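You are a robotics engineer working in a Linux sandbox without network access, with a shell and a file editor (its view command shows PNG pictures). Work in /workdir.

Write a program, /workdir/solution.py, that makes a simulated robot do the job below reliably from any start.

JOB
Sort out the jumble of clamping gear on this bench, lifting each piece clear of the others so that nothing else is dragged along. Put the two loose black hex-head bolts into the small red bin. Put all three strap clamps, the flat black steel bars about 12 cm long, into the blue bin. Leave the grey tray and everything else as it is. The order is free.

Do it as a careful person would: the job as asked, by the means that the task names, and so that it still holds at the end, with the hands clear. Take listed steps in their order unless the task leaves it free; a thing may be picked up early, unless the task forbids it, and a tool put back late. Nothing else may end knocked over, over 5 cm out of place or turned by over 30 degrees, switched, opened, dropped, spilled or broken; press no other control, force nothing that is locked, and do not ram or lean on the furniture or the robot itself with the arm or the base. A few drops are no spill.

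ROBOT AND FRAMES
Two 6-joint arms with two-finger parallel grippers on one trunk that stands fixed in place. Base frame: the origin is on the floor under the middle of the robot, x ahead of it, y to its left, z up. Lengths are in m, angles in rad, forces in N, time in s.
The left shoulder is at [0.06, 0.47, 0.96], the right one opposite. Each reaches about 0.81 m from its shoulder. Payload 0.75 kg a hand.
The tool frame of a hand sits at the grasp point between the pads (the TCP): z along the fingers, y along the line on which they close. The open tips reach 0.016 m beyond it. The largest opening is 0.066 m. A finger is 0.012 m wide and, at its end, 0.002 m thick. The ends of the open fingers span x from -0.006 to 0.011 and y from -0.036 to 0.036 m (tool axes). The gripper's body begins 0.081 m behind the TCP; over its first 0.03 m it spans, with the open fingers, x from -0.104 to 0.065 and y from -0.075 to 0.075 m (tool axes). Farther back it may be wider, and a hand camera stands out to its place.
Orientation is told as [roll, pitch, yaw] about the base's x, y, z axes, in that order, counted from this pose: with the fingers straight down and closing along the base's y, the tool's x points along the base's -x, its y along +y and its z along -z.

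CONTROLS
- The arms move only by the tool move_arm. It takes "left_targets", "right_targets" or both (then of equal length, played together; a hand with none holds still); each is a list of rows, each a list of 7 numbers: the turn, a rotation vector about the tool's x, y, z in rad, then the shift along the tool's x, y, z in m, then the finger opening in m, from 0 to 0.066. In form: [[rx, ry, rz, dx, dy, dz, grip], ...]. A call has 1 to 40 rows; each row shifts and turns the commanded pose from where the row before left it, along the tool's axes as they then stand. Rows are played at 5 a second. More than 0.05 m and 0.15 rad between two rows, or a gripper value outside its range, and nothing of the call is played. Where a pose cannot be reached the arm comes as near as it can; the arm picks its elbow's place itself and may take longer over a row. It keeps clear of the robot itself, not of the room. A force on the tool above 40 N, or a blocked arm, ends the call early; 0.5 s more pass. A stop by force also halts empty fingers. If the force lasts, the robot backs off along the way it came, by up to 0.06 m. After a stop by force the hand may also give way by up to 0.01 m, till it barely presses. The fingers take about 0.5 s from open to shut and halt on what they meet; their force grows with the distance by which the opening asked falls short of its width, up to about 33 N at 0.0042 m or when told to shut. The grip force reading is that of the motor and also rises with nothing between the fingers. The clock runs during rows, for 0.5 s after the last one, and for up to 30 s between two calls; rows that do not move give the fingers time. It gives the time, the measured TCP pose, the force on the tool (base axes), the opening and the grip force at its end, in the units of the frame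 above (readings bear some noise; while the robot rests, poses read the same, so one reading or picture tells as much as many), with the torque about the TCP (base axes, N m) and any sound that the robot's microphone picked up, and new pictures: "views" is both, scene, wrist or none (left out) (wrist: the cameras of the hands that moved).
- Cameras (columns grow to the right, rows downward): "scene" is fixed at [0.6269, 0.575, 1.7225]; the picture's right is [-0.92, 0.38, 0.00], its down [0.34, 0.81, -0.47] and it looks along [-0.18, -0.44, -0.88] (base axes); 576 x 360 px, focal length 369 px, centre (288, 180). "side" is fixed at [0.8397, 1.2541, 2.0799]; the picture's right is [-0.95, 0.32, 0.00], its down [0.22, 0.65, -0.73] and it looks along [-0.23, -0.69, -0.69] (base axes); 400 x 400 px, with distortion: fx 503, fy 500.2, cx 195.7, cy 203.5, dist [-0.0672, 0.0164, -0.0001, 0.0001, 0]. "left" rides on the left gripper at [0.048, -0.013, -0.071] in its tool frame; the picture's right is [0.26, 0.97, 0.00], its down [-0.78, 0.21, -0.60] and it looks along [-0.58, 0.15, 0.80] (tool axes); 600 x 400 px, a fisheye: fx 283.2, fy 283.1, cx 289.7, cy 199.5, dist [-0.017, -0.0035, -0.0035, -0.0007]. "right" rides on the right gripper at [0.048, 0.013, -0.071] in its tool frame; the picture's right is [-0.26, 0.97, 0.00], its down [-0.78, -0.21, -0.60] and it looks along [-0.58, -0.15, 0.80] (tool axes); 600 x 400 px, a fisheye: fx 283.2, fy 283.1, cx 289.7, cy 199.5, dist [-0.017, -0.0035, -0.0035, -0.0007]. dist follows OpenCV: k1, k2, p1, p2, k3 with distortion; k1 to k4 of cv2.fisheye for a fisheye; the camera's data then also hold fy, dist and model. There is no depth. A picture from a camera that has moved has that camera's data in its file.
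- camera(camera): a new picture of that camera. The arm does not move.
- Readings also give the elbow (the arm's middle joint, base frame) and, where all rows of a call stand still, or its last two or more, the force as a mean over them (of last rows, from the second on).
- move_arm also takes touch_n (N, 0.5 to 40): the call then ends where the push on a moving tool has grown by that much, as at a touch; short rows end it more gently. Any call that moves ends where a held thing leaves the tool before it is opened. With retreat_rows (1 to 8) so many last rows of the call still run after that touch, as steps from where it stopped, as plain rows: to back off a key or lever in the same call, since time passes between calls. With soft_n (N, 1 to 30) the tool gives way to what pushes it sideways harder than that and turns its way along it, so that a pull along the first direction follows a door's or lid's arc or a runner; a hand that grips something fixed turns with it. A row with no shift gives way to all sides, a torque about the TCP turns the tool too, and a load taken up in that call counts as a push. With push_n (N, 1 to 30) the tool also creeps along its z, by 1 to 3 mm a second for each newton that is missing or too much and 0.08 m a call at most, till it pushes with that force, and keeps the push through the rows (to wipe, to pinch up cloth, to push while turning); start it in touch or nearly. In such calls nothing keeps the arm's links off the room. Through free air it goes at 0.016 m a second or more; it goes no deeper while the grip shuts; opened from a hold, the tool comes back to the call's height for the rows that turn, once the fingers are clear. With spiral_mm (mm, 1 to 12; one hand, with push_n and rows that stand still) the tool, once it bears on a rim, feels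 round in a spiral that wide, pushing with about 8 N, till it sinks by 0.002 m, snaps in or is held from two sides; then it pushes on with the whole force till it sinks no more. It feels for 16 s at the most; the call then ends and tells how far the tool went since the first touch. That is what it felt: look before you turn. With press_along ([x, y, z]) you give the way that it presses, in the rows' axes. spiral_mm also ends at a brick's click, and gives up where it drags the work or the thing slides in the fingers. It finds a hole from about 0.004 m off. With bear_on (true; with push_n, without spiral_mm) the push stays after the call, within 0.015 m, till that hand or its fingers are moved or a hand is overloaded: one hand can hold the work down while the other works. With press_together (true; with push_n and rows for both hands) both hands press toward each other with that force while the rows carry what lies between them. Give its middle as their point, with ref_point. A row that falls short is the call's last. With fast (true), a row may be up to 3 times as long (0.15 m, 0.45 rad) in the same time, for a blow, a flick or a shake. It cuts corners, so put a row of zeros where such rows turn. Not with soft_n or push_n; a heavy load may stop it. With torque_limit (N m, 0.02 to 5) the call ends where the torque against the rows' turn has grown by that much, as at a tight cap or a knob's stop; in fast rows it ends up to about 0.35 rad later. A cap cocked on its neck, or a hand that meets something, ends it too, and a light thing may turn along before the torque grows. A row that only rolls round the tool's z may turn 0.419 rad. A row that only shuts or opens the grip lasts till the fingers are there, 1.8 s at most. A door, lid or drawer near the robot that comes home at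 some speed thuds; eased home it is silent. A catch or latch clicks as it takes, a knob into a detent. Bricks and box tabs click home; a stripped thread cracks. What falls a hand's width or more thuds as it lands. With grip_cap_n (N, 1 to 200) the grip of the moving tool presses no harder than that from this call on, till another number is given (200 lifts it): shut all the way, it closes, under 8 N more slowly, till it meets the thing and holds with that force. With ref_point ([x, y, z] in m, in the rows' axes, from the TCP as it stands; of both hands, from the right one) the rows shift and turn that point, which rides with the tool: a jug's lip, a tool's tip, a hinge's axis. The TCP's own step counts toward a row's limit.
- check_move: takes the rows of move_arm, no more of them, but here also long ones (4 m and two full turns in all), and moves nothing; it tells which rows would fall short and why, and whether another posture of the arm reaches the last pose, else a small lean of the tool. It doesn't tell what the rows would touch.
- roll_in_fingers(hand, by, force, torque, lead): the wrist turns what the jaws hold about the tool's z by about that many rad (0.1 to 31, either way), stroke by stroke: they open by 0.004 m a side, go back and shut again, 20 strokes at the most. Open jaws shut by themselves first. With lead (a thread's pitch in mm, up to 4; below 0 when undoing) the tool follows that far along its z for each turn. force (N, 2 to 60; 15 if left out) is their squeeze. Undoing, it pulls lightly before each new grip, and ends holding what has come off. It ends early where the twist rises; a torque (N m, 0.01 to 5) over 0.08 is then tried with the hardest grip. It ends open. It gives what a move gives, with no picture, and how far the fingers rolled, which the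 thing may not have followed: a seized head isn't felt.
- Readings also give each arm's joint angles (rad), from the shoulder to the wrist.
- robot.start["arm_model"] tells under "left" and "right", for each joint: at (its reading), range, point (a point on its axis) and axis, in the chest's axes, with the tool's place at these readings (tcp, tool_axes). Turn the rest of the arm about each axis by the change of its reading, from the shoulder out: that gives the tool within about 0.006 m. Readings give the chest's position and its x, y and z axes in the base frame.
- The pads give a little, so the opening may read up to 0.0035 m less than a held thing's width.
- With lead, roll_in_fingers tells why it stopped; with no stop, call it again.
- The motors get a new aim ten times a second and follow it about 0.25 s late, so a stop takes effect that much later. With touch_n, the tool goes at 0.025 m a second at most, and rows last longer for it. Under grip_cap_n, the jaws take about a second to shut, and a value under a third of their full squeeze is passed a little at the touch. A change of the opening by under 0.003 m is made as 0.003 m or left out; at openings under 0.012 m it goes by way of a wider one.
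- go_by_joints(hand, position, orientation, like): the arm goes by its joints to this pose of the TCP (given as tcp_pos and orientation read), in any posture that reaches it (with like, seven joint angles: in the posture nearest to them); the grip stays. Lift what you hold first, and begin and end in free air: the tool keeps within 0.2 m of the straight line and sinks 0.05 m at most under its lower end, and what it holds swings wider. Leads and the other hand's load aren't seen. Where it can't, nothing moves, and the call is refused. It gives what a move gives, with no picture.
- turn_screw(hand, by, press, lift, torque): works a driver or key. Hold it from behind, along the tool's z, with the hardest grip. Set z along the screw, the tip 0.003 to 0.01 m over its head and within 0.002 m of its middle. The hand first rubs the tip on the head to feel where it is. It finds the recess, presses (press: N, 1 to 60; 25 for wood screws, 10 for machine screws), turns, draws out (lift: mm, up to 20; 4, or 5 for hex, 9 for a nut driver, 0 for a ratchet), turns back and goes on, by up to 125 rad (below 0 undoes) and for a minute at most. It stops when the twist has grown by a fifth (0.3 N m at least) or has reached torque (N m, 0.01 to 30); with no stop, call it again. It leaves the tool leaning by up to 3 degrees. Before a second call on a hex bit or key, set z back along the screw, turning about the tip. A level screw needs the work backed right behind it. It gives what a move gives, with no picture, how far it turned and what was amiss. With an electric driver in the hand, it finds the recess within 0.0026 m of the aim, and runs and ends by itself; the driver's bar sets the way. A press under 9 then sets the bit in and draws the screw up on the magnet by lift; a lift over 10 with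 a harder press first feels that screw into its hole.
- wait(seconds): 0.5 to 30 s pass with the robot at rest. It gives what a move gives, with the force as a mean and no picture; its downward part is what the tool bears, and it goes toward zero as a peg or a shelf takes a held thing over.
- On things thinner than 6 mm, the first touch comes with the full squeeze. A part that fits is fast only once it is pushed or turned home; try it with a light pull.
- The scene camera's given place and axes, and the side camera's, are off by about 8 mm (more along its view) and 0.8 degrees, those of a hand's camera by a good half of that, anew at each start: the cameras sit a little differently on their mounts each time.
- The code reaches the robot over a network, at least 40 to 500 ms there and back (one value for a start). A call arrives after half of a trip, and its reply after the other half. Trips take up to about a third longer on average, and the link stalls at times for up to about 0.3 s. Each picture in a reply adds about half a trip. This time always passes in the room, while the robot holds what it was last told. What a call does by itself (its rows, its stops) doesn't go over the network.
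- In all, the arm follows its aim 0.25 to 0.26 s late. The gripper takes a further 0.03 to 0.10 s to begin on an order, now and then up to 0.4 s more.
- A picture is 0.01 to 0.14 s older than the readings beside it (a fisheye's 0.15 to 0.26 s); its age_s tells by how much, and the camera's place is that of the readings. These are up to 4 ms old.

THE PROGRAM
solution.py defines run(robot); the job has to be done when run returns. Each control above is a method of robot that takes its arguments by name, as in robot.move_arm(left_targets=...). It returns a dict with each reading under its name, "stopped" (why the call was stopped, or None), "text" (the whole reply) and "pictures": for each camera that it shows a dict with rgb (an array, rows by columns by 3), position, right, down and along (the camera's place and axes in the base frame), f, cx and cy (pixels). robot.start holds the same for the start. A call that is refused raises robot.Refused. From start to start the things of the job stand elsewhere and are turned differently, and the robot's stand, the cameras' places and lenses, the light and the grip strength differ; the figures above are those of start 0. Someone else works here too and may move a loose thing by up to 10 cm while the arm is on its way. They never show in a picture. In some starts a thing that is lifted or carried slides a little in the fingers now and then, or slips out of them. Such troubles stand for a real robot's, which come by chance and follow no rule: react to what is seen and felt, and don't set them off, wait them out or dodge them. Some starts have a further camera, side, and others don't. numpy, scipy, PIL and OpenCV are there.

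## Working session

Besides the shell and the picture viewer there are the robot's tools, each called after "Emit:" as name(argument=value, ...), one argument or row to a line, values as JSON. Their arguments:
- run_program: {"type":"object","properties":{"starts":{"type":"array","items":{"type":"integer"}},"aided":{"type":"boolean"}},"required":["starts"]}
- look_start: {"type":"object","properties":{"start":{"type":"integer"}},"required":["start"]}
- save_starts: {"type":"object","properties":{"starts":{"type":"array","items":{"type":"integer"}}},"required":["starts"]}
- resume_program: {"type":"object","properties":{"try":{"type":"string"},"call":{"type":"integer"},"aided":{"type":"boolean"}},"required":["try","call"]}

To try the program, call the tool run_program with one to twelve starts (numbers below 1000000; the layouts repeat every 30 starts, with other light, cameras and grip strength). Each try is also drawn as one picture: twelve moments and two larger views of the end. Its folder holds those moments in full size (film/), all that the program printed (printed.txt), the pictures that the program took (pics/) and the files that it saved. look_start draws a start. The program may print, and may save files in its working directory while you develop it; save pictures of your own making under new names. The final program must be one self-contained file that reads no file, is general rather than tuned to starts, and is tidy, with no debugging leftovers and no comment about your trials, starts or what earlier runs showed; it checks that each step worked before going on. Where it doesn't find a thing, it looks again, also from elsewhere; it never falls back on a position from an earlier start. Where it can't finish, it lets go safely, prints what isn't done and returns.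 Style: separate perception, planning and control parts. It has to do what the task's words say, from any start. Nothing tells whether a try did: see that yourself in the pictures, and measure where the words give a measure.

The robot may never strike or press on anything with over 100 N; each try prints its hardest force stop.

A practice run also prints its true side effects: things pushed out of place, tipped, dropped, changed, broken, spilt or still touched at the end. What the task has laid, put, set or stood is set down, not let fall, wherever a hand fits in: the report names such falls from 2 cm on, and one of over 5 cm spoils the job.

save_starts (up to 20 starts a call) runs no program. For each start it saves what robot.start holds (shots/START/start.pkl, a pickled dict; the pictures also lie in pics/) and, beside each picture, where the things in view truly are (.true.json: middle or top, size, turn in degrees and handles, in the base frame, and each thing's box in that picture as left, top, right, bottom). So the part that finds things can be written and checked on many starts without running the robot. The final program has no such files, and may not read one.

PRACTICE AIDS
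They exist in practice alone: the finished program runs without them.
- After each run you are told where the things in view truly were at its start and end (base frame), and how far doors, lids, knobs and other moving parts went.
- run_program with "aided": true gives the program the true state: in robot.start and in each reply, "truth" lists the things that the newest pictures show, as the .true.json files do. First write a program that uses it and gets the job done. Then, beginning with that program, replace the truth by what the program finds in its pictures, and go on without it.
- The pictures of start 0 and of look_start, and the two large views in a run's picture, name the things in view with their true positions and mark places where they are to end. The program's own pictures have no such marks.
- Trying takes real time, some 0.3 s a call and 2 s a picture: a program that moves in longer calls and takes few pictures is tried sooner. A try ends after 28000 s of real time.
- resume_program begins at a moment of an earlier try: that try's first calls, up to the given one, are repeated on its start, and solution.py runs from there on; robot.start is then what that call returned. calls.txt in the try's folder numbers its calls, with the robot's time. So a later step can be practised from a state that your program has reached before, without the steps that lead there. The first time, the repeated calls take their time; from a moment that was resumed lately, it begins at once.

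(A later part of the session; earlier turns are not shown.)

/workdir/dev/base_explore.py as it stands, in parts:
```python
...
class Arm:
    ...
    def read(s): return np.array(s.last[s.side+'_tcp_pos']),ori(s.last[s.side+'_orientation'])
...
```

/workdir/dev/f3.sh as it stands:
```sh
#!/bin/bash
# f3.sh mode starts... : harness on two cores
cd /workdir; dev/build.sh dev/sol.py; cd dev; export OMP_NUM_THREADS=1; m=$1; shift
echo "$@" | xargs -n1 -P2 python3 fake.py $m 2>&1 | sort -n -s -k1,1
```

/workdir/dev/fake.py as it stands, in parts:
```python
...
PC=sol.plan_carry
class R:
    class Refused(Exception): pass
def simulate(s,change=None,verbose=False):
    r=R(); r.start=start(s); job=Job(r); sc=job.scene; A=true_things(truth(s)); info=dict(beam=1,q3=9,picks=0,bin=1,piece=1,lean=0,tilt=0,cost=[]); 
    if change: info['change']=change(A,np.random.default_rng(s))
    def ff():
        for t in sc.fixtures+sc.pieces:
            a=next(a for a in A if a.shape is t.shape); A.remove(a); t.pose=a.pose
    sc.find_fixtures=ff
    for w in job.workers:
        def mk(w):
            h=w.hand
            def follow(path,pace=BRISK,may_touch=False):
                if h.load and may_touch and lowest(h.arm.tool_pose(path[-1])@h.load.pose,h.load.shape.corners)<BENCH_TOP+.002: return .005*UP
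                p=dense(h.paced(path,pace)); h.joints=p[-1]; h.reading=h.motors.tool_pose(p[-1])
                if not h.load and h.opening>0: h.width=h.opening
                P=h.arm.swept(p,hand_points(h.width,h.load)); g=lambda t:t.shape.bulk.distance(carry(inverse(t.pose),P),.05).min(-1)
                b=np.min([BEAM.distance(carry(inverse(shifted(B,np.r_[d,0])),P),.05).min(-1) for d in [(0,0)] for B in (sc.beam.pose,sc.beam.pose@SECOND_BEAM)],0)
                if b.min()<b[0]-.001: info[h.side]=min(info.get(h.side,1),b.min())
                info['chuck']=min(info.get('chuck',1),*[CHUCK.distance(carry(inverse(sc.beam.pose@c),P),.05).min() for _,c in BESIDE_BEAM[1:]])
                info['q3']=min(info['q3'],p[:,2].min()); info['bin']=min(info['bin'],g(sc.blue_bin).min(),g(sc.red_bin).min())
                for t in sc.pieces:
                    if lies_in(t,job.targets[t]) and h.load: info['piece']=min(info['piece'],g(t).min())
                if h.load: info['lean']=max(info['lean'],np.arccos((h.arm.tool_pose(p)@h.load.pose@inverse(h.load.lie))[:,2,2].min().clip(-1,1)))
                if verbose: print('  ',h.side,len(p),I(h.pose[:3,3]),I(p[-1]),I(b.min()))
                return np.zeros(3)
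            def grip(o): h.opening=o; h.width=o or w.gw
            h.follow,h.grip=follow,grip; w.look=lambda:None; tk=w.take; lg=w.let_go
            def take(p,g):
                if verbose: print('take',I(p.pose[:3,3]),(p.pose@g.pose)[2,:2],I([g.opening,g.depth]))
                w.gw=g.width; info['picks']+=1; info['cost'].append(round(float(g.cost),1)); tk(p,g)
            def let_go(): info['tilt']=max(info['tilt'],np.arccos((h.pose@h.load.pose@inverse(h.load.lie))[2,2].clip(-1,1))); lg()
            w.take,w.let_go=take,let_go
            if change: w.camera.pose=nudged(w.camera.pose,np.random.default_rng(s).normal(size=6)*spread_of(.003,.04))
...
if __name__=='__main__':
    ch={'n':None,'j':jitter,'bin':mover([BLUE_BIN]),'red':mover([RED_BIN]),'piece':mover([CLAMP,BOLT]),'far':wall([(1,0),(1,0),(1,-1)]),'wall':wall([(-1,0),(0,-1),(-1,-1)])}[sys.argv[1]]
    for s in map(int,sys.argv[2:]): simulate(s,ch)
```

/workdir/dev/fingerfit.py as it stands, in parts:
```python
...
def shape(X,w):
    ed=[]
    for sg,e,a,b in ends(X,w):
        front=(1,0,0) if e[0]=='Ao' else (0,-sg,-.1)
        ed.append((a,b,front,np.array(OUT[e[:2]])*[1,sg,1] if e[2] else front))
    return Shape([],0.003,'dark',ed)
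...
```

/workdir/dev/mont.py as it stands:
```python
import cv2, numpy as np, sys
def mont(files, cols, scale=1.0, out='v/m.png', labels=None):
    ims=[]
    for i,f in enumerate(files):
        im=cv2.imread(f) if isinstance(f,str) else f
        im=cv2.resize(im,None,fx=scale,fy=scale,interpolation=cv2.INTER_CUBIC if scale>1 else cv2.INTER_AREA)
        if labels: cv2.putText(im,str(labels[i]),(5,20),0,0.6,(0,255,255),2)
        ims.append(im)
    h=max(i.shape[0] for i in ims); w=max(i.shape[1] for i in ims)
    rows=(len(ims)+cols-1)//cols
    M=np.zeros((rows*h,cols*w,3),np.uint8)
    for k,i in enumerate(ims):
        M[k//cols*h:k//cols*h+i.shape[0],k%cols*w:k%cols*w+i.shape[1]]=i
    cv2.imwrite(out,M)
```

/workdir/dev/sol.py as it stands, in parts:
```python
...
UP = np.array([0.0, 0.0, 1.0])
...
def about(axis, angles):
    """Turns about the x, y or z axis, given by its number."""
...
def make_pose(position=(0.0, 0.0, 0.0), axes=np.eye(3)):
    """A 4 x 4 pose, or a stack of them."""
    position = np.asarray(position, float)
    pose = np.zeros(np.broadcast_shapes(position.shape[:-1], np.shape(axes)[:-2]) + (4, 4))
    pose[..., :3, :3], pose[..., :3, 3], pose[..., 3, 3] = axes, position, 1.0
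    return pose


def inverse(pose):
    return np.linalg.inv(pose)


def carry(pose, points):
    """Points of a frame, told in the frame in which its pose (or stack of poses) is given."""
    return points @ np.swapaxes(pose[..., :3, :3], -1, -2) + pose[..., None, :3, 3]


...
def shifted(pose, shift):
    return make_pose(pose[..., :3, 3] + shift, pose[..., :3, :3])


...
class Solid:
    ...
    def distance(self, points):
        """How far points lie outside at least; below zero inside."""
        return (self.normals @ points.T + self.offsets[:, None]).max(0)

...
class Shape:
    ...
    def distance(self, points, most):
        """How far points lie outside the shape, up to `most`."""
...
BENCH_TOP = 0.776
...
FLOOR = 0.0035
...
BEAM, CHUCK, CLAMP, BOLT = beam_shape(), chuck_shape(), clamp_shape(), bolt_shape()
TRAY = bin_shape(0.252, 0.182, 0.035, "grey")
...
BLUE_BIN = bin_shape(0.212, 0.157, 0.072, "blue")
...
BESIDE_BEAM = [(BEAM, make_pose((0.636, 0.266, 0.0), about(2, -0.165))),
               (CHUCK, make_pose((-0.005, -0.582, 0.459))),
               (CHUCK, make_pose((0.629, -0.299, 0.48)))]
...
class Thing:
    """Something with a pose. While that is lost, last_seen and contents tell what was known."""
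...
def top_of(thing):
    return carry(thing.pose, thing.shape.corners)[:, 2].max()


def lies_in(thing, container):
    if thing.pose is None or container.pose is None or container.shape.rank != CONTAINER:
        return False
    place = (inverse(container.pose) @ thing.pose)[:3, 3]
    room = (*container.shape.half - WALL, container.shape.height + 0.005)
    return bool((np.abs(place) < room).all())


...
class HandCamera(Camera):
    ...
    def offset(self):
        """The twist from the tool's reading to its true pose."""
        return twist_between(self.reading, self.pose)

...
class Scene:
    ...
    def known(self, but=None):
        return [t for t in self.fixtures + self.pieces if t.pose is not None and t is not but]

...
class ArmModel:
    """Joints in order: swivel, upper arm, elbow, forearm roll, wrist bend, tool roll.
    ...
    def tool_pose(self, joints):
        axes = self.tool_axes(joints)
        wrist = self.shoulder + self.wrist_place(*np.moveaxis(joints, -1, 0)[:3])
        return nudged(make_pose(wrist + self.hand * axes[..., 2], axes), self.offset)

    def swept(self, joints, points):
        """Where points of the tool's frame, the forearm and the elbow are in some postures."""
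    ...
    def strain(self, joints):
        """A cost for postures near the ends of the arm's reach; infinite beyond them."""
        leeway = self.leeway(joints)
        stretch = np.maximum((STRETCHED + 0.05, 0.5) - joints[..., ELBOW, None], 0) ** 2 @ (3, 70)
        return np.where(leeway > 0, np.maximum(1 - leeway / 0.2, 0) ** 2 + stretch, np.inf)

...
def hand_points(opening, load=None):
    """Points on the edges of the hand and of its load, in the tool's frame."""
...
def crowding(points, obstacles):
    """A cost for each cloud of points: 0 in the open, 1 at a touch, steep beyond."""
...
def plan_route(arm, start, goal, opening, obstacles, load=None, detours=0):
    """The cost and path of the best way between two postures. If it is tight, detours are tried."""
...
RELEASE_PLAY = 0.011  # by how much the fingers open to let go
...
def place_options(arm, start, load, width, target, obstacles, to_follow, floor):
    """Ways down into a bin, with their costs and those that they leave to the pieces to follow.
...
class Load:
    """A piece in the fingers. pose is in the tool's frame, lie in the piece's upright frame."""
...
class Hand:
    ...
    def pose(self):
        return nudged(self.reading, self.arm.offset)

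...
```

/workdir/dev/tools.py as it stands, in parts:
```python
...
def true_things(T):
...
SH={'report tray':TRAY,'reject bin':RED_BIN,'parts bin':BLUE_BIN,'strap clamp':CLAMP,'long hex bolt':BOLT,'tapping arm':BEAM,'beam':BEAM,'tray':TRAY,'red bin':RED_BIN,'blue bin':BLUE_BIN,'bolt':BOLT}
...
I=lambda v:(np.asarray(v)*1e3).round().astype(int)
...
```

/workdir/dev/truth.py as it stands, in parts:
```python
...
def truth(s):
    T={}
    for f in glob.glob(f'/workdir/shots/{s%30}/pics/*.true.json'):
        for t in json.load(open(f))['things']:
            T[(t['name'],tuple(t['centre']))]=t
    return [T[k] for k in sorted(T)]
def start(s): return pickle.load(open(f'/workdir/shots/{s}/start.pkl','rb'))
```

```bash
cd /workdir; cat src/68_grasp.py; sed -n 1,164p src/20_models.py
```

```text
# --------------------------------------------------------------------------------------
# Planning: grasps
# --------------------------------------------------------------------------------------

TIP_BEYOND_GRIP = 0.007
FIRM_DEPTH = 0.013  # how far the fingers have to reach down a piece to carry it
TIGHT, TOO_TIGHT = 9.0, 20.0  # costs from which a grasp is put off, or not tried at all
PLAYS = np.array([0.004, 0.006, 0.009, 0.012])  # gaps between an open finger and the piece


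class Load:
    """A piece in the fingers. pose is in the tool's frame, lie in the piece's upright frame."""

    def __init__(self, piece, pose, lie):
        self.piece, self.shape, self.pose, self.lie = piece, piece.shape, pose, lie


class Grasp:
    """One way to take a piece. pose is that of the open hand in the piece's frame.

    A shallow grasp beside a wall serves only to ease the piece out, along the tool's y.
    """

    def __init__(self, cost, shut_pose, width, depth, plays, load):
        self.cost, self.width, self.depth, self.load = cost, width, depth, load
        self.ease_out = (depth < FIRM_DEPTH) * np.sign(plays[0] - plays[1]) * 0.017
        plays = np.minimum(plays, plays.min() + 0.004)
        self.pose = shut_pose @ make_pose((0, (plays[0] - plays[1]) / 2, 0))
        self.opening = width + plays.sum()


def from_the_top(pieces):
    """The pieces in groups: those that lean on something, then the clamps, then the bolts."""
    def depth(piece):
        lies_flat = piece.pose[2, 3] < settled(piece.shape, piece.pose)[2, 3] + 0.008
        return lies_flat, not piece.shape.heavy

    return [list(group) for _, group in itertools.groupby(sorted(pieces, key=depth), depth)]


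def upright_frame(pose):
    """A frame at a lying piece: x along it, y across the faces to grip, z up."""
    side = min(pose[:3, 1:3].T, key=lambda axis: abs(axis[2]))
    along = min(pose[:3, 0], np.cross(pose[:3, 0], side), key=lambda axis: abs(axis[2]))
    side = side * np.copysign(1, np.cross(along, side)[2])
    return make_pose(pose[:3, 3], np.c_[along, side, np.cross(along, side)])


def holds_on(shape, lie):
    """All ways to hold a piece, in its upright frame.

    Gives their costs and depths, the tool's poses as the fingers shut, and its poses once the
    piece has come square to them.
    """
    waist = carry(lie, shape.waist)
    top, bottom = waist[:, 2].max(), lowest(lie, shape.corners) + 0.0025
    deepest = max(top - 0.021, bottom)
    tips, stations, steep = [deepest], [0], 0.4
    if shape.heavy:
        tips += [z for z in top - (0.016, 0.01, 0.007) if z > deepest + 0.003]
        stations, steep = (-0.015, 0, 0.015), 0.24  # a flat face tips under a sideways lean
    flip, pitch, roll, tip, station = combinations(
        (0, np.pi), np.linspace(-0.77, 0.77, 15), np.linspace(-steep, steep, 5), tips, stations)
    level = np.maximum(tip, bottom + 0.02 * roll ** 2) + TIP_BEYOND_GRIP  # one finger leans lower
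    centres = waist.mean(0) * (1, 1, 0) + np.c_[station, 0 * tip, level]
    square = about(2, flip) @ FINGERS_DOWN @ about(1, pitch)
    shut, held = (make_pose(centres, axes) @ make_pose(-GRIP_POINT)
                  for axes in (about(0, roll) @ square, square))
    costs = (0.8 * pitch ** 2 + 0.7 * (roll / steep) ** 2 + 130 * (tip - deepest)
             + 70 * np.abs(station))
    return costs, top - tip, shut, held


def as_met(thing, piece):
    """A thing as it is to fingers at a piece: they cannot be on the other side of a thin wall."""
    if thing.shape.rank != CONTAINER:
        return thing
    shape = thing.shape.from_inside if lies_in(piece, thing) else thing.shape.from_outside
    return Thing(thing.name, shape, thing.pose)


def finger_room(poses, side, width, ground, obstacles):
    """For each tool pose, the cost of the room that one finger has, and the play to give it."""
    points = carry(poses[:, None], finger_points(side, width / 2 + PLAYS))
    grounded = np.maximum(ground + 0.001 - points[..., 2].min(-1), 0)
    tightness = (crowding(points, obstacles).cumsum(-1) + 2 * (1 - PLAYS / PLAYS[-1]) ** 2
                 + (grounded / 0.004) ** 2)
    return tightness.min(-1), PLAYS[tightness.argmin(-1)]


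def grasp_options(arm, piece, obstacles):
    """Grasps that the arm reaches and can lift from, best first, and few of each attitude."""
    frame = upright_frame(piece.pose)
    lie = inverse(frame) @ piece.pose
    width = np.ptp(carry(lie, piece.shape.waist)[:, 1])
    ground = frame[2, 3] + lowest(lie, piece.shape.corners)
    costs, depths, shut, held = holds_on(piece.shape, lie)
    poses = frame @ shut
    joints = arm.joints(poses)
    lifts = plumb_path(arm, poses, [0.025, 0.05], least_upper_for(piece.shape, joints[:, None]))
    costs = costs + arm.strain(joints) + arm.strain(lifts).max(-1)
    reached = np.isfinite(costs)
    costs, depths, poses, held, lifts = (v[reached] for v in (costs, depths, poses, held, lifts))

    plays, around = np.zeros((len(poses), 2)), [as_met(thing, piece) for thing in obstacles]
    for finger, side in enumerate((1, -1)):
        tightness, plays[:, finger] = finger_room(poses, side, width, ground, around)
        costs += tightness
    costs[(depths < FIRM_DEPTH) & (plays[:, 0] == plays[:, 1])] = np.inf
    body = carry(np.concatenate([poses[:, None], arm.tool_pose(lifts[:, -1:])], 1), HAND.points)
    costs = costs + crowding(body, obstacles + [piece]).max(-1) + low_body_cost(poses)

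    counts = collections.Counter()
    for i in np.argsort(costs):
        attitude = held[i, :3, :3].tobytes()
        counts[attitude] += 1
        if counts[attitude] <= 3:
            load = Load(piece, inverse(held[i]) @ lie, lie)
            yield Grasp(costs[i], inverse(piece.pose) @ poses[i], width, depths[i], plays[i], load)


def way_in(arm, piece, grasp, heights):
    """The postures at heights over a grasp: plumb along flat faces, else as the fingers lean."""
    pose = piece.pose @ grasp.pose
    up = UP if piece.shape.heavy else UP - pose[2, 1] * pose[:3, 1]
    return arm.joints(shifted(pose, np.outer(heights, up / up[2])))


def plan_lift(arm, pose, load, obstacles):
    """The way up from a grasp, which begins by drawing the piece away from its neighbours."""
    shifts = np.vstack([(0, 0), ring(0.004, 8), ring(0.008, 8)]) @ levelled(pose)[:3, :2].T
    points = carry(shifted(pose, shifts + 0.008 * UP), hand_points(0.02, load))
    shift = shifts[np.argmin(crowding(points, obstacles) + 3 * np.abs(shifts).sum(1))]
    return plumb_path(arm, shifted(pose, shift), np.linspace(0.006, 0.05, 5),
                      least_upper_for(load.shape, arm.joints(pose)))


def plan_grasp(arm, now, piece, target, obstacles, to_follow, failed):
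    """The grasp that serves best for the whole way of a piece into its bin, or None."""
    best_cost, best, tried = np.inf, None, [grasp.pose for grasp in failed]
    for grasp in grasp_options(arm, piece, obstacles):
        good_enough = best_cost < grasp.cost + 0.35 * len(tried) + 1.2 < HOPELESS
        if good_enough or grasp.cost > min(best_cost, TOO_TIGHT):
            break
        pose = piece.pose @ grasp.pose
        eased = shifted(piece.pose, grasp.ease_out * pose[:3, 1] * (1, 1, 0))
        if any(within(grasp.pose, other, 0.012, 0.13) for other in tried):
            continue
        if grasp.ease_out and any(overlaps(piece.shape, eased, other) for other in obstacles):
            continue
        tried.append(grasp.pose)
        above = over(arm, pose, grasp.opening, obstacles)[-1]
        tightness = (crowding(arm.swept(above, hand_points(FULL_OPENING)), obstacles)
                     + arm.strain(above))
        if tightness >= HOPELESS / 2:
            continue
        lifted = plan_lift(arm, pose, grasp.load, obstacles)[-1]
        if plan := plan_carry(arm, lifted, grasp.load, grasp.width, target, obstacles, to_follow):
            cost = grasp.cost + tightness + plan.cost + 0.05 * np.abs(above - now).sum()
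            if cost < best_cost:
                best_cost, best = cost, grasp
    return best
# --------------------------------------------------------------------------------------
# Shapes of the things and of the hand
# --------------------------------------------------------------------------------------

BENCH_TOP = 0.776
WALL = 0.0034  # from a bin's outline to its inner face
LIP = 0.0038  # how far its rim stands out
FLOOR = 0.0035
FULL_OPENING = 0.066
GRIP_POINT = np.array([0.003, 0.0, 0.009])  # the middle of the pads, in the tool's frame


def prism(profile, ys):
    """The corners of a profile in the x-z plane, drawn out along y."""
    return [(x, y, z) for x, z in profile for y in ys]


def ring(radius, count, phase=0.0):
    angles = phase + np.arange(count) * 2 * np.pi / count
    return radius * np.c_[np.cos(angles), np.sin(angles)]


def rectangle(half_x, half_y):
    """Each side's two ends and its outward normal, at height zero."""
    corners = np.array([(1, -1, 0), (1, 1, 0), (-1, 1, 0), (-1, -1, 0)]) * [half_x, half_y, 0]
    return [(a, b, unit(a + b)) for a, b in zip(corners, np.roll(corners, -1, 0))]


def bin_shape(length, width, height, tint):
    """An open box, with its origin under the middle of its floor.

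    from_inside and from_outside are the box with the room on the other side of its walls filled.
    """
    x, y, top = length / 2, width / 2, height * UP
    solids, edges = [box((-x + WALL, x - WALL), (-y + WALL, y - WALL), (-0.002, 0.001))], []
    for (a, b, out), (c, d, _), (e, f, _) in zip(
            *(rectangle(x - inset, y - inset) for inset in (-LIP, WALL, 0.001))):
        solids.append([c, d, e, f] + [corner + top for corner in (a, b, c, d)])
        back = unit(a - b)
        edges += [(a + top, b + top, UP, out), (c + top, d + top, UP, UP), (e, f, out, -UP),
                  (e, e + top, out, back), (c + FLOOR * UP, d + FLOOR * UP, -out, -out)]
    shape = Shape(solids, length / 22, tint, edges)
    shape.half, shape.height = np.array([x, y]), height
    shape.rank, shape.step, shape.yaw_range = CONTAINER, 0.008 + length / 20, (0, np.pi)
    shape.core = box((-0.88, 0.88), (-0.85, 0.85), (0.15, 0.9)) * (x, y, height)
    banks = [[corner + end for corner in (c, d, 2 * c, 2 * d) for end in (top, -top)]
             for c, d, _ in rectangle(x - WALL, y - WALL)]
    shape.from_inside = Shape(solids[:1] + banks, 0.1)
    shape.from_outside = Shape([shape.corners], 0.1)
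    return shape


def beam_shape():
    """A tapping arm's white beam, along x, with its origin on the bench under its free end."""
    def column(*levels):
        return [(x - 0.6, y, z) for radius, z in levels for x, y in ring(radius, 12)]

    def body(part):
        return [(x, side * y, z) for x, y, top in part for side in (-1, 1) for z in (0.249, top)]

    stations = [(-0.646, 0.012, 0.364), (-0.633, 0.033, 0.364), (-0.612, 0.046, 0.364),
                (-0.535, 0.046, 0.398), (-0.17, 0.046, 0.398), (-0.135, 0.043, 0.372),
                (-0.04, 0.04, 0.372), (-0.014, 0.028, 0.372), (-0.003, 0.01, 0.372)]
    solids = [body(stations[:6]), body(stations[5:]), column((0.07, 0.0), (0.07, 0.012)),
              column((0.041, 0.012), (0.028, 0.09)), column((0.021, 0.09), (0.021, 0.215))]
    edges = [(a, b, n, m) for corners in solids for a, b, n, m in Solid(corners).edges()
             if not (a[0] == b[0] == stations[5][0] or 0 < a[2] == b[2] < 0.24)]
    face = np.array([0.0, -1.0, 0.0])
    screen = prism([(-0.536, 0.293), (-0.332, 0.293), (-0.332, 0.396), (-0.536, 0.396)], [-0.048])
    edges += [(a, b, face, face) for a, b in zip(screen, np.roll(screen, -1, 0))]
    shape = Shape(solids, 0.02, "light", edges)
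    shape.polarity, shape.play = np.digitize(shape.points[:, 2], (0.09, 0.24)) - 1, 0.002
    shape.core = box(np.linspace(-0.61, -0.05, 9), [0.0], [0.275])
    shape.yaw_range = (0.5 * np.pi, 1.5 * np.pi)  # its column stands at the back
    keep_out = [(x * 1.02 + 0.007, side * (y + 0.007), z)
                for x, y, _ in stations for side in (-1, 1) for z in (0.242, 0.8)]
    shape.bulk, shape.margin = Shape([column((0.05, 0.0), (0.04, 0.24)), keep_out], 0.1), 0.027
    return shape


def chuck_shape():
    """The chuck and motor that hang from a tapping arm, with the origin at their lower end."""
    shape = Shape([[(x, y, z) for x, y in ring(0.045, 12) for z in (-0.02, 0.35)]], 0.1)
    shape.margin = 0.015
    return shape


def piece_shape(solids, spacing, attitudes):
    """A loose steel piece. Its waist is the part that the fingers take."""
    shape = Shape(solids, spacing, "steel")
    heights = FLOOR - 0.0005 - (attitudes[:, 2] @ shape.corners.T).min(1)
    shape.rank, shape.step = PIECE, spacing + 0.002
    shape.lies = make_pose(np.outer(heights, UP), attitudes)
    return shape


def clamp_shape():
    """A strap clamp standing on its straight edge, nose along x, about its centre of mass."""
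    profile = np.array([(-0.062, 0.0), (0.062, 0.0), (0.062, 0.0222), (0.0335, 0.0338),
                        (-0.0195, 0.0396), (-0.062, 0.034)]) - (-0.0025, 0.0175)
    attitudes = about(0, np.array([0.0, 0.5, -0.5]) * np.pi)
    shape = piece_shape([prism(profile, (-0.0095, 0.0095))], 0.005, attitudes)
    shape.core = box(np.linspace(-0.05, 0.055, 4), [0.0], (-0.009, 0.006))
    shape.waist, shape.heavy = box([0.0], (-0.01, 0.01), (-0.0175, 0.0203)), True
    return shape


def bolt_shape():
    """A hex-head bolt pointing along x, about its centre of mass."""
    head = [(x, y, z) for x in (-0.023, -0.013) for y, z in ring(0.0134, 6)]
    shank = [(x, y, z) for x in (-0.0135, 0.037) for y, z in ring(0.0075, 10)]
    shape = piece_shape([head, shank], 0.004, about(1, np.array([0.08, -np.pi / 2])))
    shape.core = np.vstack([box(np.linspace(-0.008, 0.032, 4), [0], [0]),
                            box([-0.018], (-0.008, 0.008), [0])])
    shape.waist, shape.heavy = box((-0.027, 0.037), (-0.0075, 0.0075), (-0.005, 0.005)), False
    return shape


def finger_shape(opening):
    """Both fingers in the tool's frame, as the hand's camera sees them."""
    solids, edges = [], []
    for side in (-1, 1):
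        def at(*points):
            return (np.array(points) * 1e-3 + (0, opening / 2, 0)) * (1, side, 1)

        tip_top, tip_low, tip_back = (8.3, 0.1, 15.7), (-1.2, -0.3, 14.8), (7.8, 1.6, 17.1)
        knee, knee_back, heel = (18.4, 6.1, -38.6), (19, 24.8, -38), (-24.5, 6.2, -49.9)
        window = (2, 1.7, -2.2)
        face = (0, -side, -0.1)
        edges += [(*at(tip_top, tip_low), face, (0, 0, 1)),
                  (*at(tip_low, heel), face, (-1, 0, 0.3)),
                  (*at(tip_back, knee_back), (1, 0, 0), (0, side, 0.4)),
                  (*at(tip_top, knee), face, face),
                  (*at(window, (10.6, 6.1, -45.5)), face, face),
                  (*at(window, (-17.2, 6.9, -56.3)), face, face)]
        shoulder = [(19, -39), (27, -47), (28, -55), (24, -62), (-28, -62), (-26, -50)]
        solids += [at(tip_top, tip_low, tip_back, knee, knee_back, heel, (-24, 28, -50)),
                   at(*prism(shoulder, (6, 31))),
                   at(*box((-28, 23), (7, 40), (-62, -90)))]
    return Shape(solids, 0.003, "dark", edges)


def hand_shape():
    """The rail, both cameras and the wrist, in the tool's frame."""
    camera = [(0.039, -0.077), (0.055, -0.066), (0.065, -0.081), (0.049, -0.093)]
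    spare_camera = [(-0.04, -0.115), (-0.102, -0.095), (-0.112, -0.117), (-0.075, -0.135),
                    (-0.04, -0.13)]
    return Shape([box((-0.04, 0.02), (-0.06, 0.06), (-0.081, -0.125)),
                  prism(spare_camera, (-0.022, 0.022)),
                  prism(camera, (-0.024, 0.024)),
                  box((-0.03, 0.03), (-0.035, 0.035), (-0.125, -0.225))], 0.011)


HAND = hand_shape()
FINGER = Shape([solid.corners for solid in finger_shape(0.0).solids[3:]], 0.009)
BEAM, CHUCK, CLAMP, BOLT = beam_shape(), chuck_shape(), clamp_shape(), bolt_shape()
TRAY = bin_shape(0.252, 0.182, 0.035, "grey")
RED_BIN = bin_shape(0.132, 0.102, 0.060, "red")
BLUE_BIN = bin_shape(0.212, 0.157, 0.072, "blue")

# The bench bears a pair of tapping arms. These are their other parts, in the first beam's frame.
BESIDE_BEAM = [(BEAM, make_pose((0.636, 0.266, 0.0), about(2, -0.165))),
               (CHUCK, make_pose((-0.005, -0.582, 0.459))),
               (CHUCK, make_pose((0.629, -0.299, 0.48)))]
```

```bash
cd /workdir; export OMP_NUM_THREADS=1; python3 - <<'P'
import re
s=open('dev/fake.py').read()
s=s.replace("w.look=lambda:None; tk=w.take","w.look=lambda:LOOK(job,w,rng,info); w.check_on=lambda p:None; tk=w.take")
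s=s.replace("    if change: info['change']","    rng=np.random.default_rng(s+1000)\n    if change: info['change']")
s=s.replace("class R:","""LOOK=lambda job,w,rng,info:None
def sliding(job,w,rng,info):
    sc=job.scene; h=w.hand
    for t in (sc.beam,sc.blue_bin):
        base=info.setdefault('base'+t.name,t.pose)
    if h.load and h.load.shape.heavy:
        w.arm.offset=w.arm.offset+np.r_[rng.normal(size=3)*.0012,0,0,0]-np.r_[w.arm.offset[:3]*.15,0,0,0]
        moved=np.abs(info.get('q',0)-h.joints).max()>.05; info['q']=h.joints
        if moved and rng.random()<.5 and h.load.pose[2,3]<.026:
            h.load.pose=shifted(h.load.pose,-.005*h.pose[2,:3]); info['cost'].append('s')
def flat(A,rng):
    tray=next(a for a in A if a.shape is TRAY); blue=next(a for a in A if a.shape is BLUE_BIN); C=[a for a in A if a.shape is CLAMP]
    for c in C[:2]: c.pose=blue.pose@make_pose((0,0,0))@CLAMP.lies[0]
    return ''
class R:""",1)
open('dev/fake.py','w').write(s)
P
grep -n "info\['cost'\]" dev/fake.py | cut -c1-220; cat dev/z14.py | head -30; sed -n 1,60p dev/tools.py | cut -c1-200
```

```text
14:            h.load.pose=shifted(h.load.pose,-.005*h.pose[2,:3]); info['cost'].append('s')
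50:                w.gw=g.width; info['picks']+=1; info['cost'].append(round(float(g.cost),1)); tk(p,g)
57:        if job.active.hand.load and (not info['cost'] or not isinstance(info['cost'][-1],str)): info['cost'].append('%.0f'%r[0] if r else '-')
62:    print(s,'chuck',I(info['chuck']),'beam %d,%d q3 %.2f bin %d pc %d lean %.2f tilt %.2f'%(1e3*info.get('left',.05),1e3*info.get('right',.05),info['q3'],1e3*info['bin'],1e3*info['piece'],info['lean'],info['tilt']),''
from tools import *
for d in sorted(glob.glob('/workdir/runs/0[1-9]*/log.pkl')):
    n=d.split('/')[-2]
    if int(n[:3])<18: continue
    try: L=pickle.load(open(d,'rb'))[0]
    except Exception: continue
    seqs=[]; prev=False
    for e in L:
        cur=bool(e.get('load')) and 'clamp' in e['load'][0]
        if cur:
            if not prev: seqs.append([])
            seqs[-1].append(int(round(e['load'][1][2,3]*1e3)))
        prev=cur
    if seqs: print(n[:3],n[9:],' | '.join(' '.join(map(str,s)) for s in seqs))
import sys; sys.path.insert(0,'/workdir/dev')
from mont import *; from truth import *; from sol import *
SECOND_BEAM=BESIDE_BEAM[0][1]
def true_pose(t):
    n=t['name']; c=np.array(t['centre']); R=turn([0,0,np.radians(t.get('yaw',0))])
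    if 'tray' in n: return TRAY,make_pose([*c[:2],BENCH_TOP],R)
    if n=='reject bin': return RED_BIN,make_pose([*c[:2],BENCH_TOP],R@turn([0,0,np.pi/2]))
    if n=='parts bin': return BLUE_BIN,make_pose([*c[:2],BENCH_TOP],R@turn([0,0,np.pi/2]))
    if 'strap' in n: return CLAMP,make_pose(c+R@[.0025,0,-.0025],R@turn([0,0,np.pi]))
    if 'bolt' in n: return BOLT,make_pose(c+R@[-.007,0,-.0003],R@turn([0,.08,0]))
    return None,None
def true_things(T):
    out=[]
    for t in T:
        sh,p=true_pose(t)
        if sh is not None: out.append(Thing(t['name'],sh,p))
        if sh is TRAY:
            c=p[:3,3]
            out.append(Thing('beam',BEAM,make_pose(c+[.385,.39,0],turn([0,0,np.arctan2(-.487,-.276)]))@make_pose([.6,0,0])))
    return out
def draw(view,things,k=1.5,blockers=None):
    im=cv2.resize(view.rgb[...,::-1],None,fx=k,fy=k,interpolation=cv2.INTER_CUBIC)
    cs,_=cv2.findContours(view.clear.astype(np.uint8),cv2.RETR_LIST,cv2.CHAIN_APPROX_SIMPLE)
    cv2.polylines(im,[((c+.5)*k).astype(np.int32) for c in cs],True,(255,255,0),1)
    for t in things:
        o=outline_of(view,t,blockers or things).match(1.5)
        for p,h in zip(o.pixels,o.hits()): cv2.circle(im,tuple(((p+.5)*k-.5).round().astype(int)),1,(0,255,0) if h>.5 else (255,0,255),-1)
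    return im
def read_pose(r,side): return make_pose(r[side+'_tcp_pos'],Rotation.from_euler('xyz',r[side+'_orientation']).as_matrix()@FINGERS_DOWN)
SH={'report tray':TRAY,'reject bin':RED_BIN,'parts bin':BLUE_BIN,'strap clamp':CLAMP,'long hex bolt':BOLT,'tapping arm':BEAM,'beam':BEAM,'tray':TRAY,'red bin':RED_BIN,'blue bin':BLUE_BIN,'bolt':BOLT}
def logview(e):
    v=View(e['pic']); v.pose=e['pose']@e['mount']; m=inverse(e['mount'])
    v.clear=v.lens_area&~v.cover(finger_shape(e['width']).solids,m,4)
    if e['load']: v.clear&=~v.cover(SH[e['load'][0]].solids,m@e['load'][1],6)
    return v,[Thing(n,SH[n],p) for n,p in e['things'] if n not in('bench','beam')]
def log(name): return pickle.load(open(f'/workdir/runs/{name}/log.pkl','rb'))
I=lambda v:(np.asarray(v)*1e3).round().astype(int)
np.set_printoptions(linewidth=200,suppress=True,precision=3)
def regview(s,c):
    pose,m=pickle.load(open('/workdir/dev/reg.pkl','rb'))[s,c]; v=View(start(s)['pictures'][c]); v.pose=pose
    if v.fisheye: v.clear=v.lens_area&~v.cover(finger_shape(.0659).solids,inverse(m),4)
    return v
def crop(v,T,k=4,size=(400,300),blockers=None):
    im=draw(v,T,k,blockers); c=v.pixels(carry(inverse(v.pose),T[0].pose[None,:3,3]))[0]*k
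    return cv2.getRectSubPix(im,size,(float(c[0]),float(c[1])))
import functools,glob
@functools.lru_cache(2)
def runlog(name):
    d=sorted(glob.glob(f'/workdir/runs/{name}'))[-1]; return pickle.load(open(d+'/log.pkl','rb'))
def lv(name,i):
    L,C=runlog(name); e=dict(L[i]); r=C[e['call']][2]; e['pic']=r['pictures'][e['side']]; v,T=logview(e); return v,T,e,r.get('truth')
def sheet(name,looks,out,k=1,cols=2):
    ims=[]
    for i in looks:
        v,T,e,_=lv(name,i); im=draw(v,T,k)
        if e['load']:
            v.clear=v.lens_area&~v.cover(finger_shape(e['width']).solids,inverse(e['mount']),4)
            for p in Outline(v,SH[e['load'][0]],e['pose']@e['load'][1]).match(1.5).pixels: cv2.circle(im,tuple((p*k).round().astype(int)),2,(0,255,255),-1)
        cv2.putText(im,str(i),(5,25),0,.8,(0,255,255),2); ims.append(im)
    while len(ims)%cols: ims.append(0*ims[0])
```

```bash
cd /workdir; cat runs/058_start275/printed.txt; ls runs/058_start275/pics | grep png | tail -50 | tr '\n' ' '; ls runs/058_start275; tail -45 runs/058_start275/calls.txt | cut -c1-120
```

```text
Setback: there is no way into the blue bin
Setback: there is no way into the blue bin
Setback: there is no way into the blue bin
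Setback: there is no way into the blue bin
Setback: there is no way into the blue bin
Setback: there is no way into the blue bin
Setback: the strap clamp slipped out
Setback: the bolt slipped out
Not done: a strap clamp is not seen in the blue bin.
000_left.png 000_right.png 000_scene.png 000_side.png 008_right.png 010_right.png 016_left.png 019_left.png 024_left.png 027_left.png 029_left.png 041_left.png 044_left.png 046_left.png 051_left.png 053_left.png 056_left.png 067_left.png 071_left.png 073_left.png 087_left.png 089_left.png 093_left.png 097_left.png 101_left.png 102_left.png 103_left.png 104_left.png 105_left.png 106_left.png 107_left.png 110_left.png 115_left.png 118_left.png 122_right.png 124_right.png 128_right.png 130_right.png 133_right.png 142_right.png 146_right.png 148_right.png 155_right.png 157_right.png 160_right.png 162_right.png 166_right.png 168_right.png 170_right.png 180_right.png calls.txt
film
film.png
pics
printed.txt
solution.py
109 470.7 s move_arm
110 472.6 s move_arm
111 473.8 s move_arm
112 475.3 s move_arm
113 476.6 s move_arm
114 478.3 s move_arm
115 480.6 s move_arm
116 482.2 s move_arm
117 482.6 s camera
118 508.1 s move_arm
119 509.2 s move_arm
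120 509.6 s camera
121 512.6 s move_arm
122 512.9 s camera
123 515.9 s move_arm
124 517.5 s move_arm
125 520.8 s move_arm
126 522.5 s move_arm
127 524.2 s move_arm
128 527.2 s move_arm
129 527.6 s camera
130 532.0 s move_arm
131 532.5 s camera
132 553.5 s move_arm
133 553.9 s camera
134 556.9 s move_arm
135 557.3 s camera
136 560.1 s move_arm
137 561.8 s move_arm
138 564.5 s move_arm
139 564.9 s camera
140 569.0 s move_arm
141 569.4 s camera
142 573.8 s move_arm
143 574.2 s camera
144 577.8 s move_arm
145 579.6 s move_arm
146 580.9 s move_arm
147 582.2 s move_arm
148 583.5 s move_arm
149 585.3 s move_arm
150 587.8 s move_arm
151 589.5 s move_arm
152 589.8 s camera
153 617.2 s move_arm
```

```bash
cd /workdir; export OMP_NUM_THREADS=1; python3 - <<'P'
s=open('dev/fake.py').read()
a=s.index("def sliding("); b=s.index("class R:")
s=s[:a]+'''def sliding(job,w,rng,info):
    h=w.hand
    if h.load and h.load.shape.heavy:
        w.arm.offset=w.arm.offset+np.r_[rng.normal(size=3)*.0012,0,0,0]-np.r_[w.arm.offset[:3]*.15,0,0,0]
        moved=np.abs(info.get('q',0)-h.joints).max()>.05; info['q']=h.joints
        if moved and rng.random()<.5 and h.load.pose[2,3]<.026:
            h.load.pose=shifted(h.load.pose,-.005*h.pose[2,:3]); info['slides']=info.get('slides',0)+1; info['change']='slides %d'%info['slides']
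def flat(job,w,rng,info):
    sc=job.scene; left=[c for c in sc.clamps if not lies_in(c,sc.blue_bin)]
    if len(left)==1 and not w.hand.load and 'flat' not in info and left[0].pose is not None:
        info['flat']=1; c=left[0]
        for _ in range(500):
            u=rng.random(); p=(1-u)*c.pose[:3,3]+u*sc.blue_bin.pose[:3,3]+np.r_[rng.normal(size=2)*.02,0]; yaw=rng.uniform(0,6.3)
            p=make_pose((*p[:2],BENCH_TOP),about(2,yaw))@CLAMP.lies[rng.integers(1,3)]
            if not lies_in(Thing('',CLAMP,p),sc.blue_bin) and all(a.shape.distance(carry(inverse(a.pose)@shifted(p,.004*UP),CLAMP.points),.01).min()>.002 for a in sc.known(c)): break
        c.pose=p; info['change']='flat %s %s %d'%('tray' if lies_in(c,sc.tray) else 'bench',I((p-sc.tray.pose)[:2,3]),np.degrees(yaw))
'''+s[b:]
s=s.replace("""    ch={'n':None,""","""    LOOK={'slide':sliding,'flat':flat}.get(sys.argv[1],LOOK)
    ch={'n':None,'slide':jitter,'flat':jitter,""")
s=s.replace("r=R(); r.start=start(s);","r=R(); r.start=start(s%30 if s>69 else s);").replace("true_things(truth(s))","true_things(truth(s%30))")
open('dev/fake.py','w').write(s)
P
time dev/f3.sh slide 5 35 65 95 125 155 185 215 | cut -c1-260
```

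```text
Still running in the background as job /tmp/bash_jobs.1000/3f3f314f725a (pid 6452).
```

```bash
cd /tmp/bash_jobs.1000/3f3f314f725a 2>/dev/null && cat stdout stderr rc; ps aux | grep fake.py | head; cd /workdir; md5sum solution.py
```

```text
5 chuck 25 beam 7,20 q3 1.01 bin -3 pc 4 lean 1.12 tilt 0.26  0>14 0>12 4 1>10 2>3 2>3 slides 4 147s
35 chuck 15 beam 5,18 q3 1.09 bin -3 pc -9 lean 1.18 tilt 0.15  2>17 1>15 4 3 1>17 2>3 2>3 slides 4 205s
65 chuck 22 beam 5,23 q3 1.13 bin 1 pc 2 lean 1.32 tilt 0.26  2>16 1>12 4 0>22 2>3 4>3 slides 4 282s Not done: a strap clamp is not seen in the Setback: there is no way into the blue bin
95 chuck 20 beam 7,20 q3 1.09 bin -2 pc 6 lean 1.02 tilt 0.13  0>16 1>10 4 2>10 2>3 2>3 slides 7 145s
125 chuck 15 beam 7,24 q3 1.14 bin -2 pc 8 lean 1.05 tilt 0.13  1>13 1>12 4 2>12 2>3 2>3 slides 4 137s
155 chuck 22 beam 6,22 q3 1.19 bin -1 pc -8 lean 1.24 tilt 0.12  2>13 0>12 4 0>12 2>3 2>3 slides 4 187s
185 chuck 17 beam 7,18 q3 0.84 bin -2 pc 3 lean 1.09 tilt 0.13  1>13 1>13 4 1>11 2>4 2>3 slides 4 146s
215 chuck 20 beam 7,23 q3 1.12 bin -2 pc 4 lean 1.11 tilt 0.26  1>16 1>11 4 1>12 2>3 2>2 slides 5 153s

real	12m54.420s
user	21m30.714s
sys	1m32.050s
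0
agent     6500  0.0  0.0   4320  2612 ?        S    18:40   0:00 grep fake.py
adf6174de389988a3a9eaa586a7bc153  solution.py
```

```bash
cd /workdir; export OMP_NUM_THREADS=1; python3 - <<'P'
s=open('dev/fake.py').read()
s=s.replace("""        return r
    sol.plan_carry=pc""","""        if job.active.hand.load and r is None and a[4].shape is not TRAY:
            info['none']=info.get('none',0)+1; arm,q,load=a[:3]
            pickle.dump(dict(side=job.active.hand.side,layout=s%30,offset=arm.offset,joints=q,load=load.pose,lie=load.lie,width=a[3],things=[(t.name,t.pose) for t in sc.known()]),open('/workdir/dev/none/%d_%d.pkl'%(s,info['none']),'wb'))
        return r
    sol.plan_carry=pc""")
open('dev/fake.py','w').write(s)
P
mkdir -p dev/none; cd dev; (timeout 560 python3 fake.py slide 65 | cut -c1-250) & (timeout 560 python3 fake.py flat 5 35 | cut -c1-250); wait; ls none
```

```text
5 chuck 25 beam 8,20 q3 1.01 bin -3 pc -9 lean 1.12 tilt 0.26  0>14 0>12 2 1>21 2>3 2>3 flat bench [130 153] 339 181s
35 chuck 15 beam 11,18 q3 1.13 bin -3 pc 1 lean 1.20 tilt 0.26  2>17 1>13 3>13 2>3 2>3 flat bench [106 158] 340 177s
65 chuck 22 beam 5,23 q3 1.13 bin 1 pc 2 lean 1.32 tilt 0.26  2>16 1>12 4 0>22 2>3 4>3 slides 4 370s Not done: a strap clamp is not seen in the Setback: there is no way into the blue bin
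65_1.pkl
65_2.pkl
65_3.pkl
65_4.pkl
65_5.pkl
65_6.pkl
```

```bash
cd /workdir/dev; export OMP_NUM_THREADS=1; cat > z16.py <<'P'
"""z16.py files...: cost break-down for saved states in which plan_carry found nothing"""
from tools import *
def state(f):
    s=pickle.load(open(f,'rb')) if isinstance(f,str) else f
    arm=ArmModel(start(s.get('layout',5)),s.get('side','left')); arm.offset=s['offset']; T=[Thing(n,SH[n],p) for n,p in s['things']]
    O=T+[Thing('x',sh,T[0].pose@p) for sh,p in BESIDE_BEAM]
    return arm,s['joints'],Load(Thing('strap clamp',CLAMP),s['load'],s['lie']),next(t for t in T if t.shape is BLUE_BIN),O
wh=lambda p:'%s %d'%(I(p[:3,3]),np.degrees(np.arctan2(p[1,0],p[0,0])))
if __name__=='__main__':
  for f in sys.argv[1:]:
    arm,q,load,tg,O=state(f); print(f,q.round(2),'load',I(load.pose[:3,3]),'at',wh(arm.tool_pose(q)@load.pose),'bin',wh(tg.pose),[wh(t.pose) for t in O if t.shape is CLAMP])
    for floor in (BENCH_TOP+FLOOR,max(top_of(t) for t in O if t.shape is CLAMP)+.002):
        costs,lo,ways=place_options(arm,q,load,.0197,tg,O,0,floor); pts=hand_points(.0197+RELEASE_PLAY/2,load); P0=hand_points(.0197,load)
        for i in np.argsort(costs+lo)[:4]:
            w=ways[i]; sw=arm.swept(w,pts); c,route=plan_route(arm,q,w[0],.0197,O,load,0); rs=arm.swept(route,P0)
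            gap=lambda s,sh:I(min(sh.distance(carry(inverse(t.pose),s),.05).min() for t in O if t.shape is sh))
            print('  fl %d cost %.1f'%(I(floor-BENCH_TOP),costs[i]),crowding(sw,O).round(0),wh(arm.tool_pose(w[-1])@load.pose),'| beam',gap(sw,BEAM),'bin',gap(sw,BLUE_BIN),'clamp',gap(sw,CLAMP),'strain %.1f'%arm.strain(w).max(),'| route %.1f'%c,'beam',gap(rs,BEAM),'bin',gap(rs,BLUE_BIN))
P
python3 z16.py none/65_1.pkl none/65_4.pkl none/65_6.pkl
```

```text
none/65_1.pkl [-0.2   0.66  1.25 -0.25  1.62 -1.96] load [-2 -1 24] at [433 343 904] -88 bin [598 278 776] 3 ['[628 274 796] 111', '[581 273 796] 92']
  fl 3 cost 19.4 [17.  1.  0.  0. 10.] [541 275 809] -68 | beam 4 bin -3 clamp -2 strain 0.0 | route 18.6 beam 4 bin 14
  fl 3 cost 19.7 [17.  2.  1.  0. 10.] [541 275 809] -68 | beam 4 bin -3 clamp -2 strain 0.0 | route 18.6 beam 4 bin 14
  fl 3 cost 20.0 [19.  1.  0.  0.  5.] [538 276 803] -67 | beam 4 bin -2 clamp 1 strain 0.0 | route 25.2 beam 3 bin 14
  fl 3 cost 20.3 [19.  2.  1.  0.  5.] [538 276 803] -67 | beam 4 bin -2 clamp 1 strain 0.0 | route 25.2 beam 3 bin 14
  fl 45 cost 17.8 [17.  1.  0.  0.  0.] [537 276 843] -67 | beam 4 bin 11 clamp 12 strain 0.0 | route 18.6 beam 4 bin 14
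  fl 45 cost 18.1 [17.  2.  1.  0.  0.] [537 276 843] -67 | beam 4 bin 11 clamp 12 strain 0.0 | route 18.6 beam 4 bin 14
  fl 45 cost 19.7 [19.  1.  0.  0.  0.] [537 277 842] -67 | beam 4 bin 12 clamp 12 strain 0.0 | route 25.2 beam 3 bin 14
  fl 45 cost 20.0 [19.  2.  1.  1.  0.] [537 277 842] -67 | beam 4 bin 12 clamp 12 strain 0.0 | route 25.2 beam 3 bin 14
none/65_4.pkl [-0.24  0.66  1.3  -0.41  1.03 -2.06] load [-2 -1 24] at [532 279 882] -68 bin [598 278 776] 3 ['[628 274 796] 111', '[581 273 796] 92']
  fl 3 cost 21.1 [19.  1.  0.  0. 10.] [541 275 809] -68 | beam 4 bin -3 clamp -2 strain 0.0 | route 5.3 beam 4 bin 14
  fl 3 cost 21.4 [19.  2.  1.  0. 10.] [541 275 809] -68 | beam 4 bin -3 clamp -2 strain 0.0 | route 5.3 beam 4 bin 14
  fl 3 cost 21.8 [21.  1.  0.  0.  5.] [538 276 803] -67 | beam 4 bin -2 clamp 1 strain 0.0 | route 8.9 beam 3 bin 14
  fl 3 cost 22.1 [21.  2.  1.  0.  5.] [538 276 803] -67 | beam 4 bin -2 clamp 1 strain 0.0 | route 8.9 beam 3 bin 14
  fl 45 cost 16.3 [14.  1.  0.  0.  0.] [564 315 839] -17 | beam 5 bin 6 clamp 6 strain 0.9 | route 20.5 beam 1 bin 2
  fl 45 cost 16.6 [14.  2.  1.  1.  0.] [564 315 839] -17 | beam 5 bin 6 clamp 6 strain 0.9 | route 20.5 beam 1 bin 2
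  fl 45 cost 18.2 [15.  3.  1.  2.  3.] [566 278 838] -16 | beam 5 bin 9 clamp 2 strain 1.0 | route 23.9 beam 1 bin 1
  fl 45 cost 19.6 [19.  1.  0.  0.  0.] [537 276 843] -67 | beam 4 bin 11 clamp 12 strain 0.0 | route 5.3 beam 4 bin 14
none/65_6.pkl [-0.24  0.66  1.3  -0.41  1.03 -2.06] load [-2 -1 24] at [532 281 881] -68 bin [598 278 776] 3 ['[628 274 796] 111', '[581 273 796] 92']
  fl 3 cost 20.5 [18.  1.  0.  0. 10.] [541 275 809] -68 | beam 4 bin -3 clamp -2 strain 0.0 | route 11.9 beam 4 bin 14
  fl 3 cost 20.8 [18.  2.  1.  0. 10.] [541 275 809] -68 | beam 4 bin -3 clamp -2 strain 0.0 | route 11.9 beam 4 bin 14
  fl 3 cost 21.0 [20.  1.  0.  0.  5.] [538 276 803] -67 | beam 4 bin -2 clamp 1 strain 0.0 | route 17.8 beam 3 bin 14
  fl 3 cost 21.3 [20.  2.  1.  0.  5.] [538 276 803] -67 | beam 4 bin -2 clamp 1 strain 0.0 | route 17.8 beam 3 bin 14
  fl 45 cost 17.6 [15.  1.  0.  0.  0.] [564 315 838] -17 | beam 5 bin 6 clamp 5 strain 0.9 | route 24.5 beam 2 bin 1
  fl 45 cost 18.9 [18.  1.  0.  0.  0.] [537 276 843] -67 | beam 4 bin 11 clamp 12 strain 0.0 | route 11.9 beam 4 bin 14
  fl 45 cost 17.9 [15.  2.  1.  1.  0.] [564 315 838] -17 | beam 5 bin 6 clamp 5 strain 0.9 | route 24.5 beam 2 bin 1
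  fl 45 cost 19.2 [18.  2.  1.  0.  0.] [537 276 843] -67 | beam 4 bin 11 clamp 12 strain 0.0 | route 11.9 beam 4 bin 14
```

```bash
cd /workdir/dev; export OMP_NUM_THREADS=1; python3 - <<'P'
import cv2,numpy as np
ims=[cv2.imread(f'/workdir/runs/058_start275/pics/{n}.png') for n in ('110_left','115_left','118_left','122_right')]
cv2.imwrite('/tmp/a.png',np.vstack([np.hstack(ims[:2]),np.hstack(ims[2:])]))
P
cat y6.py | cut -c1-220
```

```text
"""perception of a clean run's first looks, from its pics folder: y6.py run"""
from tools import *
import sol,json,os
from PIL import Image
def where(p): return '%s %d'%(I(p[:3,3]),np.degrees(np.arctan2(p[1,0],p[0,0])))+('' if p[2,2]>.99 else ' z%s'%p[2,:3].round(2))
def first_looks(name,n=2,verbose=False):
    D='/workdir/runs/%s/pics/'%name
    def pic(f): p=json.load(open(D+f+'.json')); p['rgb']=np.array(Image.open(D+f+'.png').convert('RGB')); return p
    class R:
        class Refused(Exception): pass
        start=dict(start(int(name.split('start')[1])%30))
    R.start['pictures']={c:pic('000_'+c) for c in ('scene','side','left','right') if os.path.exists(D+'000_%s.png'%c)}
    for s in ('left','right'):
        p=View(R.start['pictures'][s]).pose@inverse(inverse(read_pose(start(0),s))@View(start(0)['pictures'][s]).pose)
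        R.start[s+'_tcp_pos']=p[:3,3]; R.start[s+'_orientation']=Rotation.from_matrix(p[:3,:3]@FINGERS_DOWN).as_euler('xyz')
    job=Job(R()); job.find_fixtures(); W={w.hand.side:w for w in job.workers}
    nom={s:inverse(w.hand.reading)@View(R.start['pictures'][s]).pose for s,w in W.items()}
    def look(f,width=.066):
        s=f[4:]; w=W[s]; h=w.hand; p=pic(f); h.reading=View(p).pose@inverse(nom[s]); h.width=width; h.picture=lambda:p; w.look(); del h.picture; return w
    fs=[f[:-4] for f in sorted(os.listdir(D)) if f.endswith('png') and f[:3]!='000']
    for f in fs[:n]: w=look(f)
    return job,w,look,fs
if __name__=='__main__':
    job,w,look,fs=first_looks(sys.argv[1]); sc=job.scene
    _c=Search.candidates
    def cand(s,*a):
        f=_c(s,*a); print('   cand','; '.join('%.2f %s'%(a,where(p)) for a,p in f[:6])); return f
    Search.candidates=cand
    views=list(sc.recent)
    sc.find_pieces(w.camera,spots_in(sc.tray,BOLT.step),.5,False); print([t.pose is not None and where(t.pose) for t in sc.pieces])
    for f,wd in zip(fs[2:4],(.066,.044)): look(f,wd); views.append(w.camera.view); print(f,[t.pose is not None and where(t.pose)+' %.2f'%sc.support(t,w.camera.view) for t in sc.clamps])
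    ims=[draw(v,sc.known(),1.5) for v in views]; cv2.imwrite('/workdir/v/a228.png',np.vstack([np.hstack(ims[:2]),np.hstack(ims[2:])]))
```

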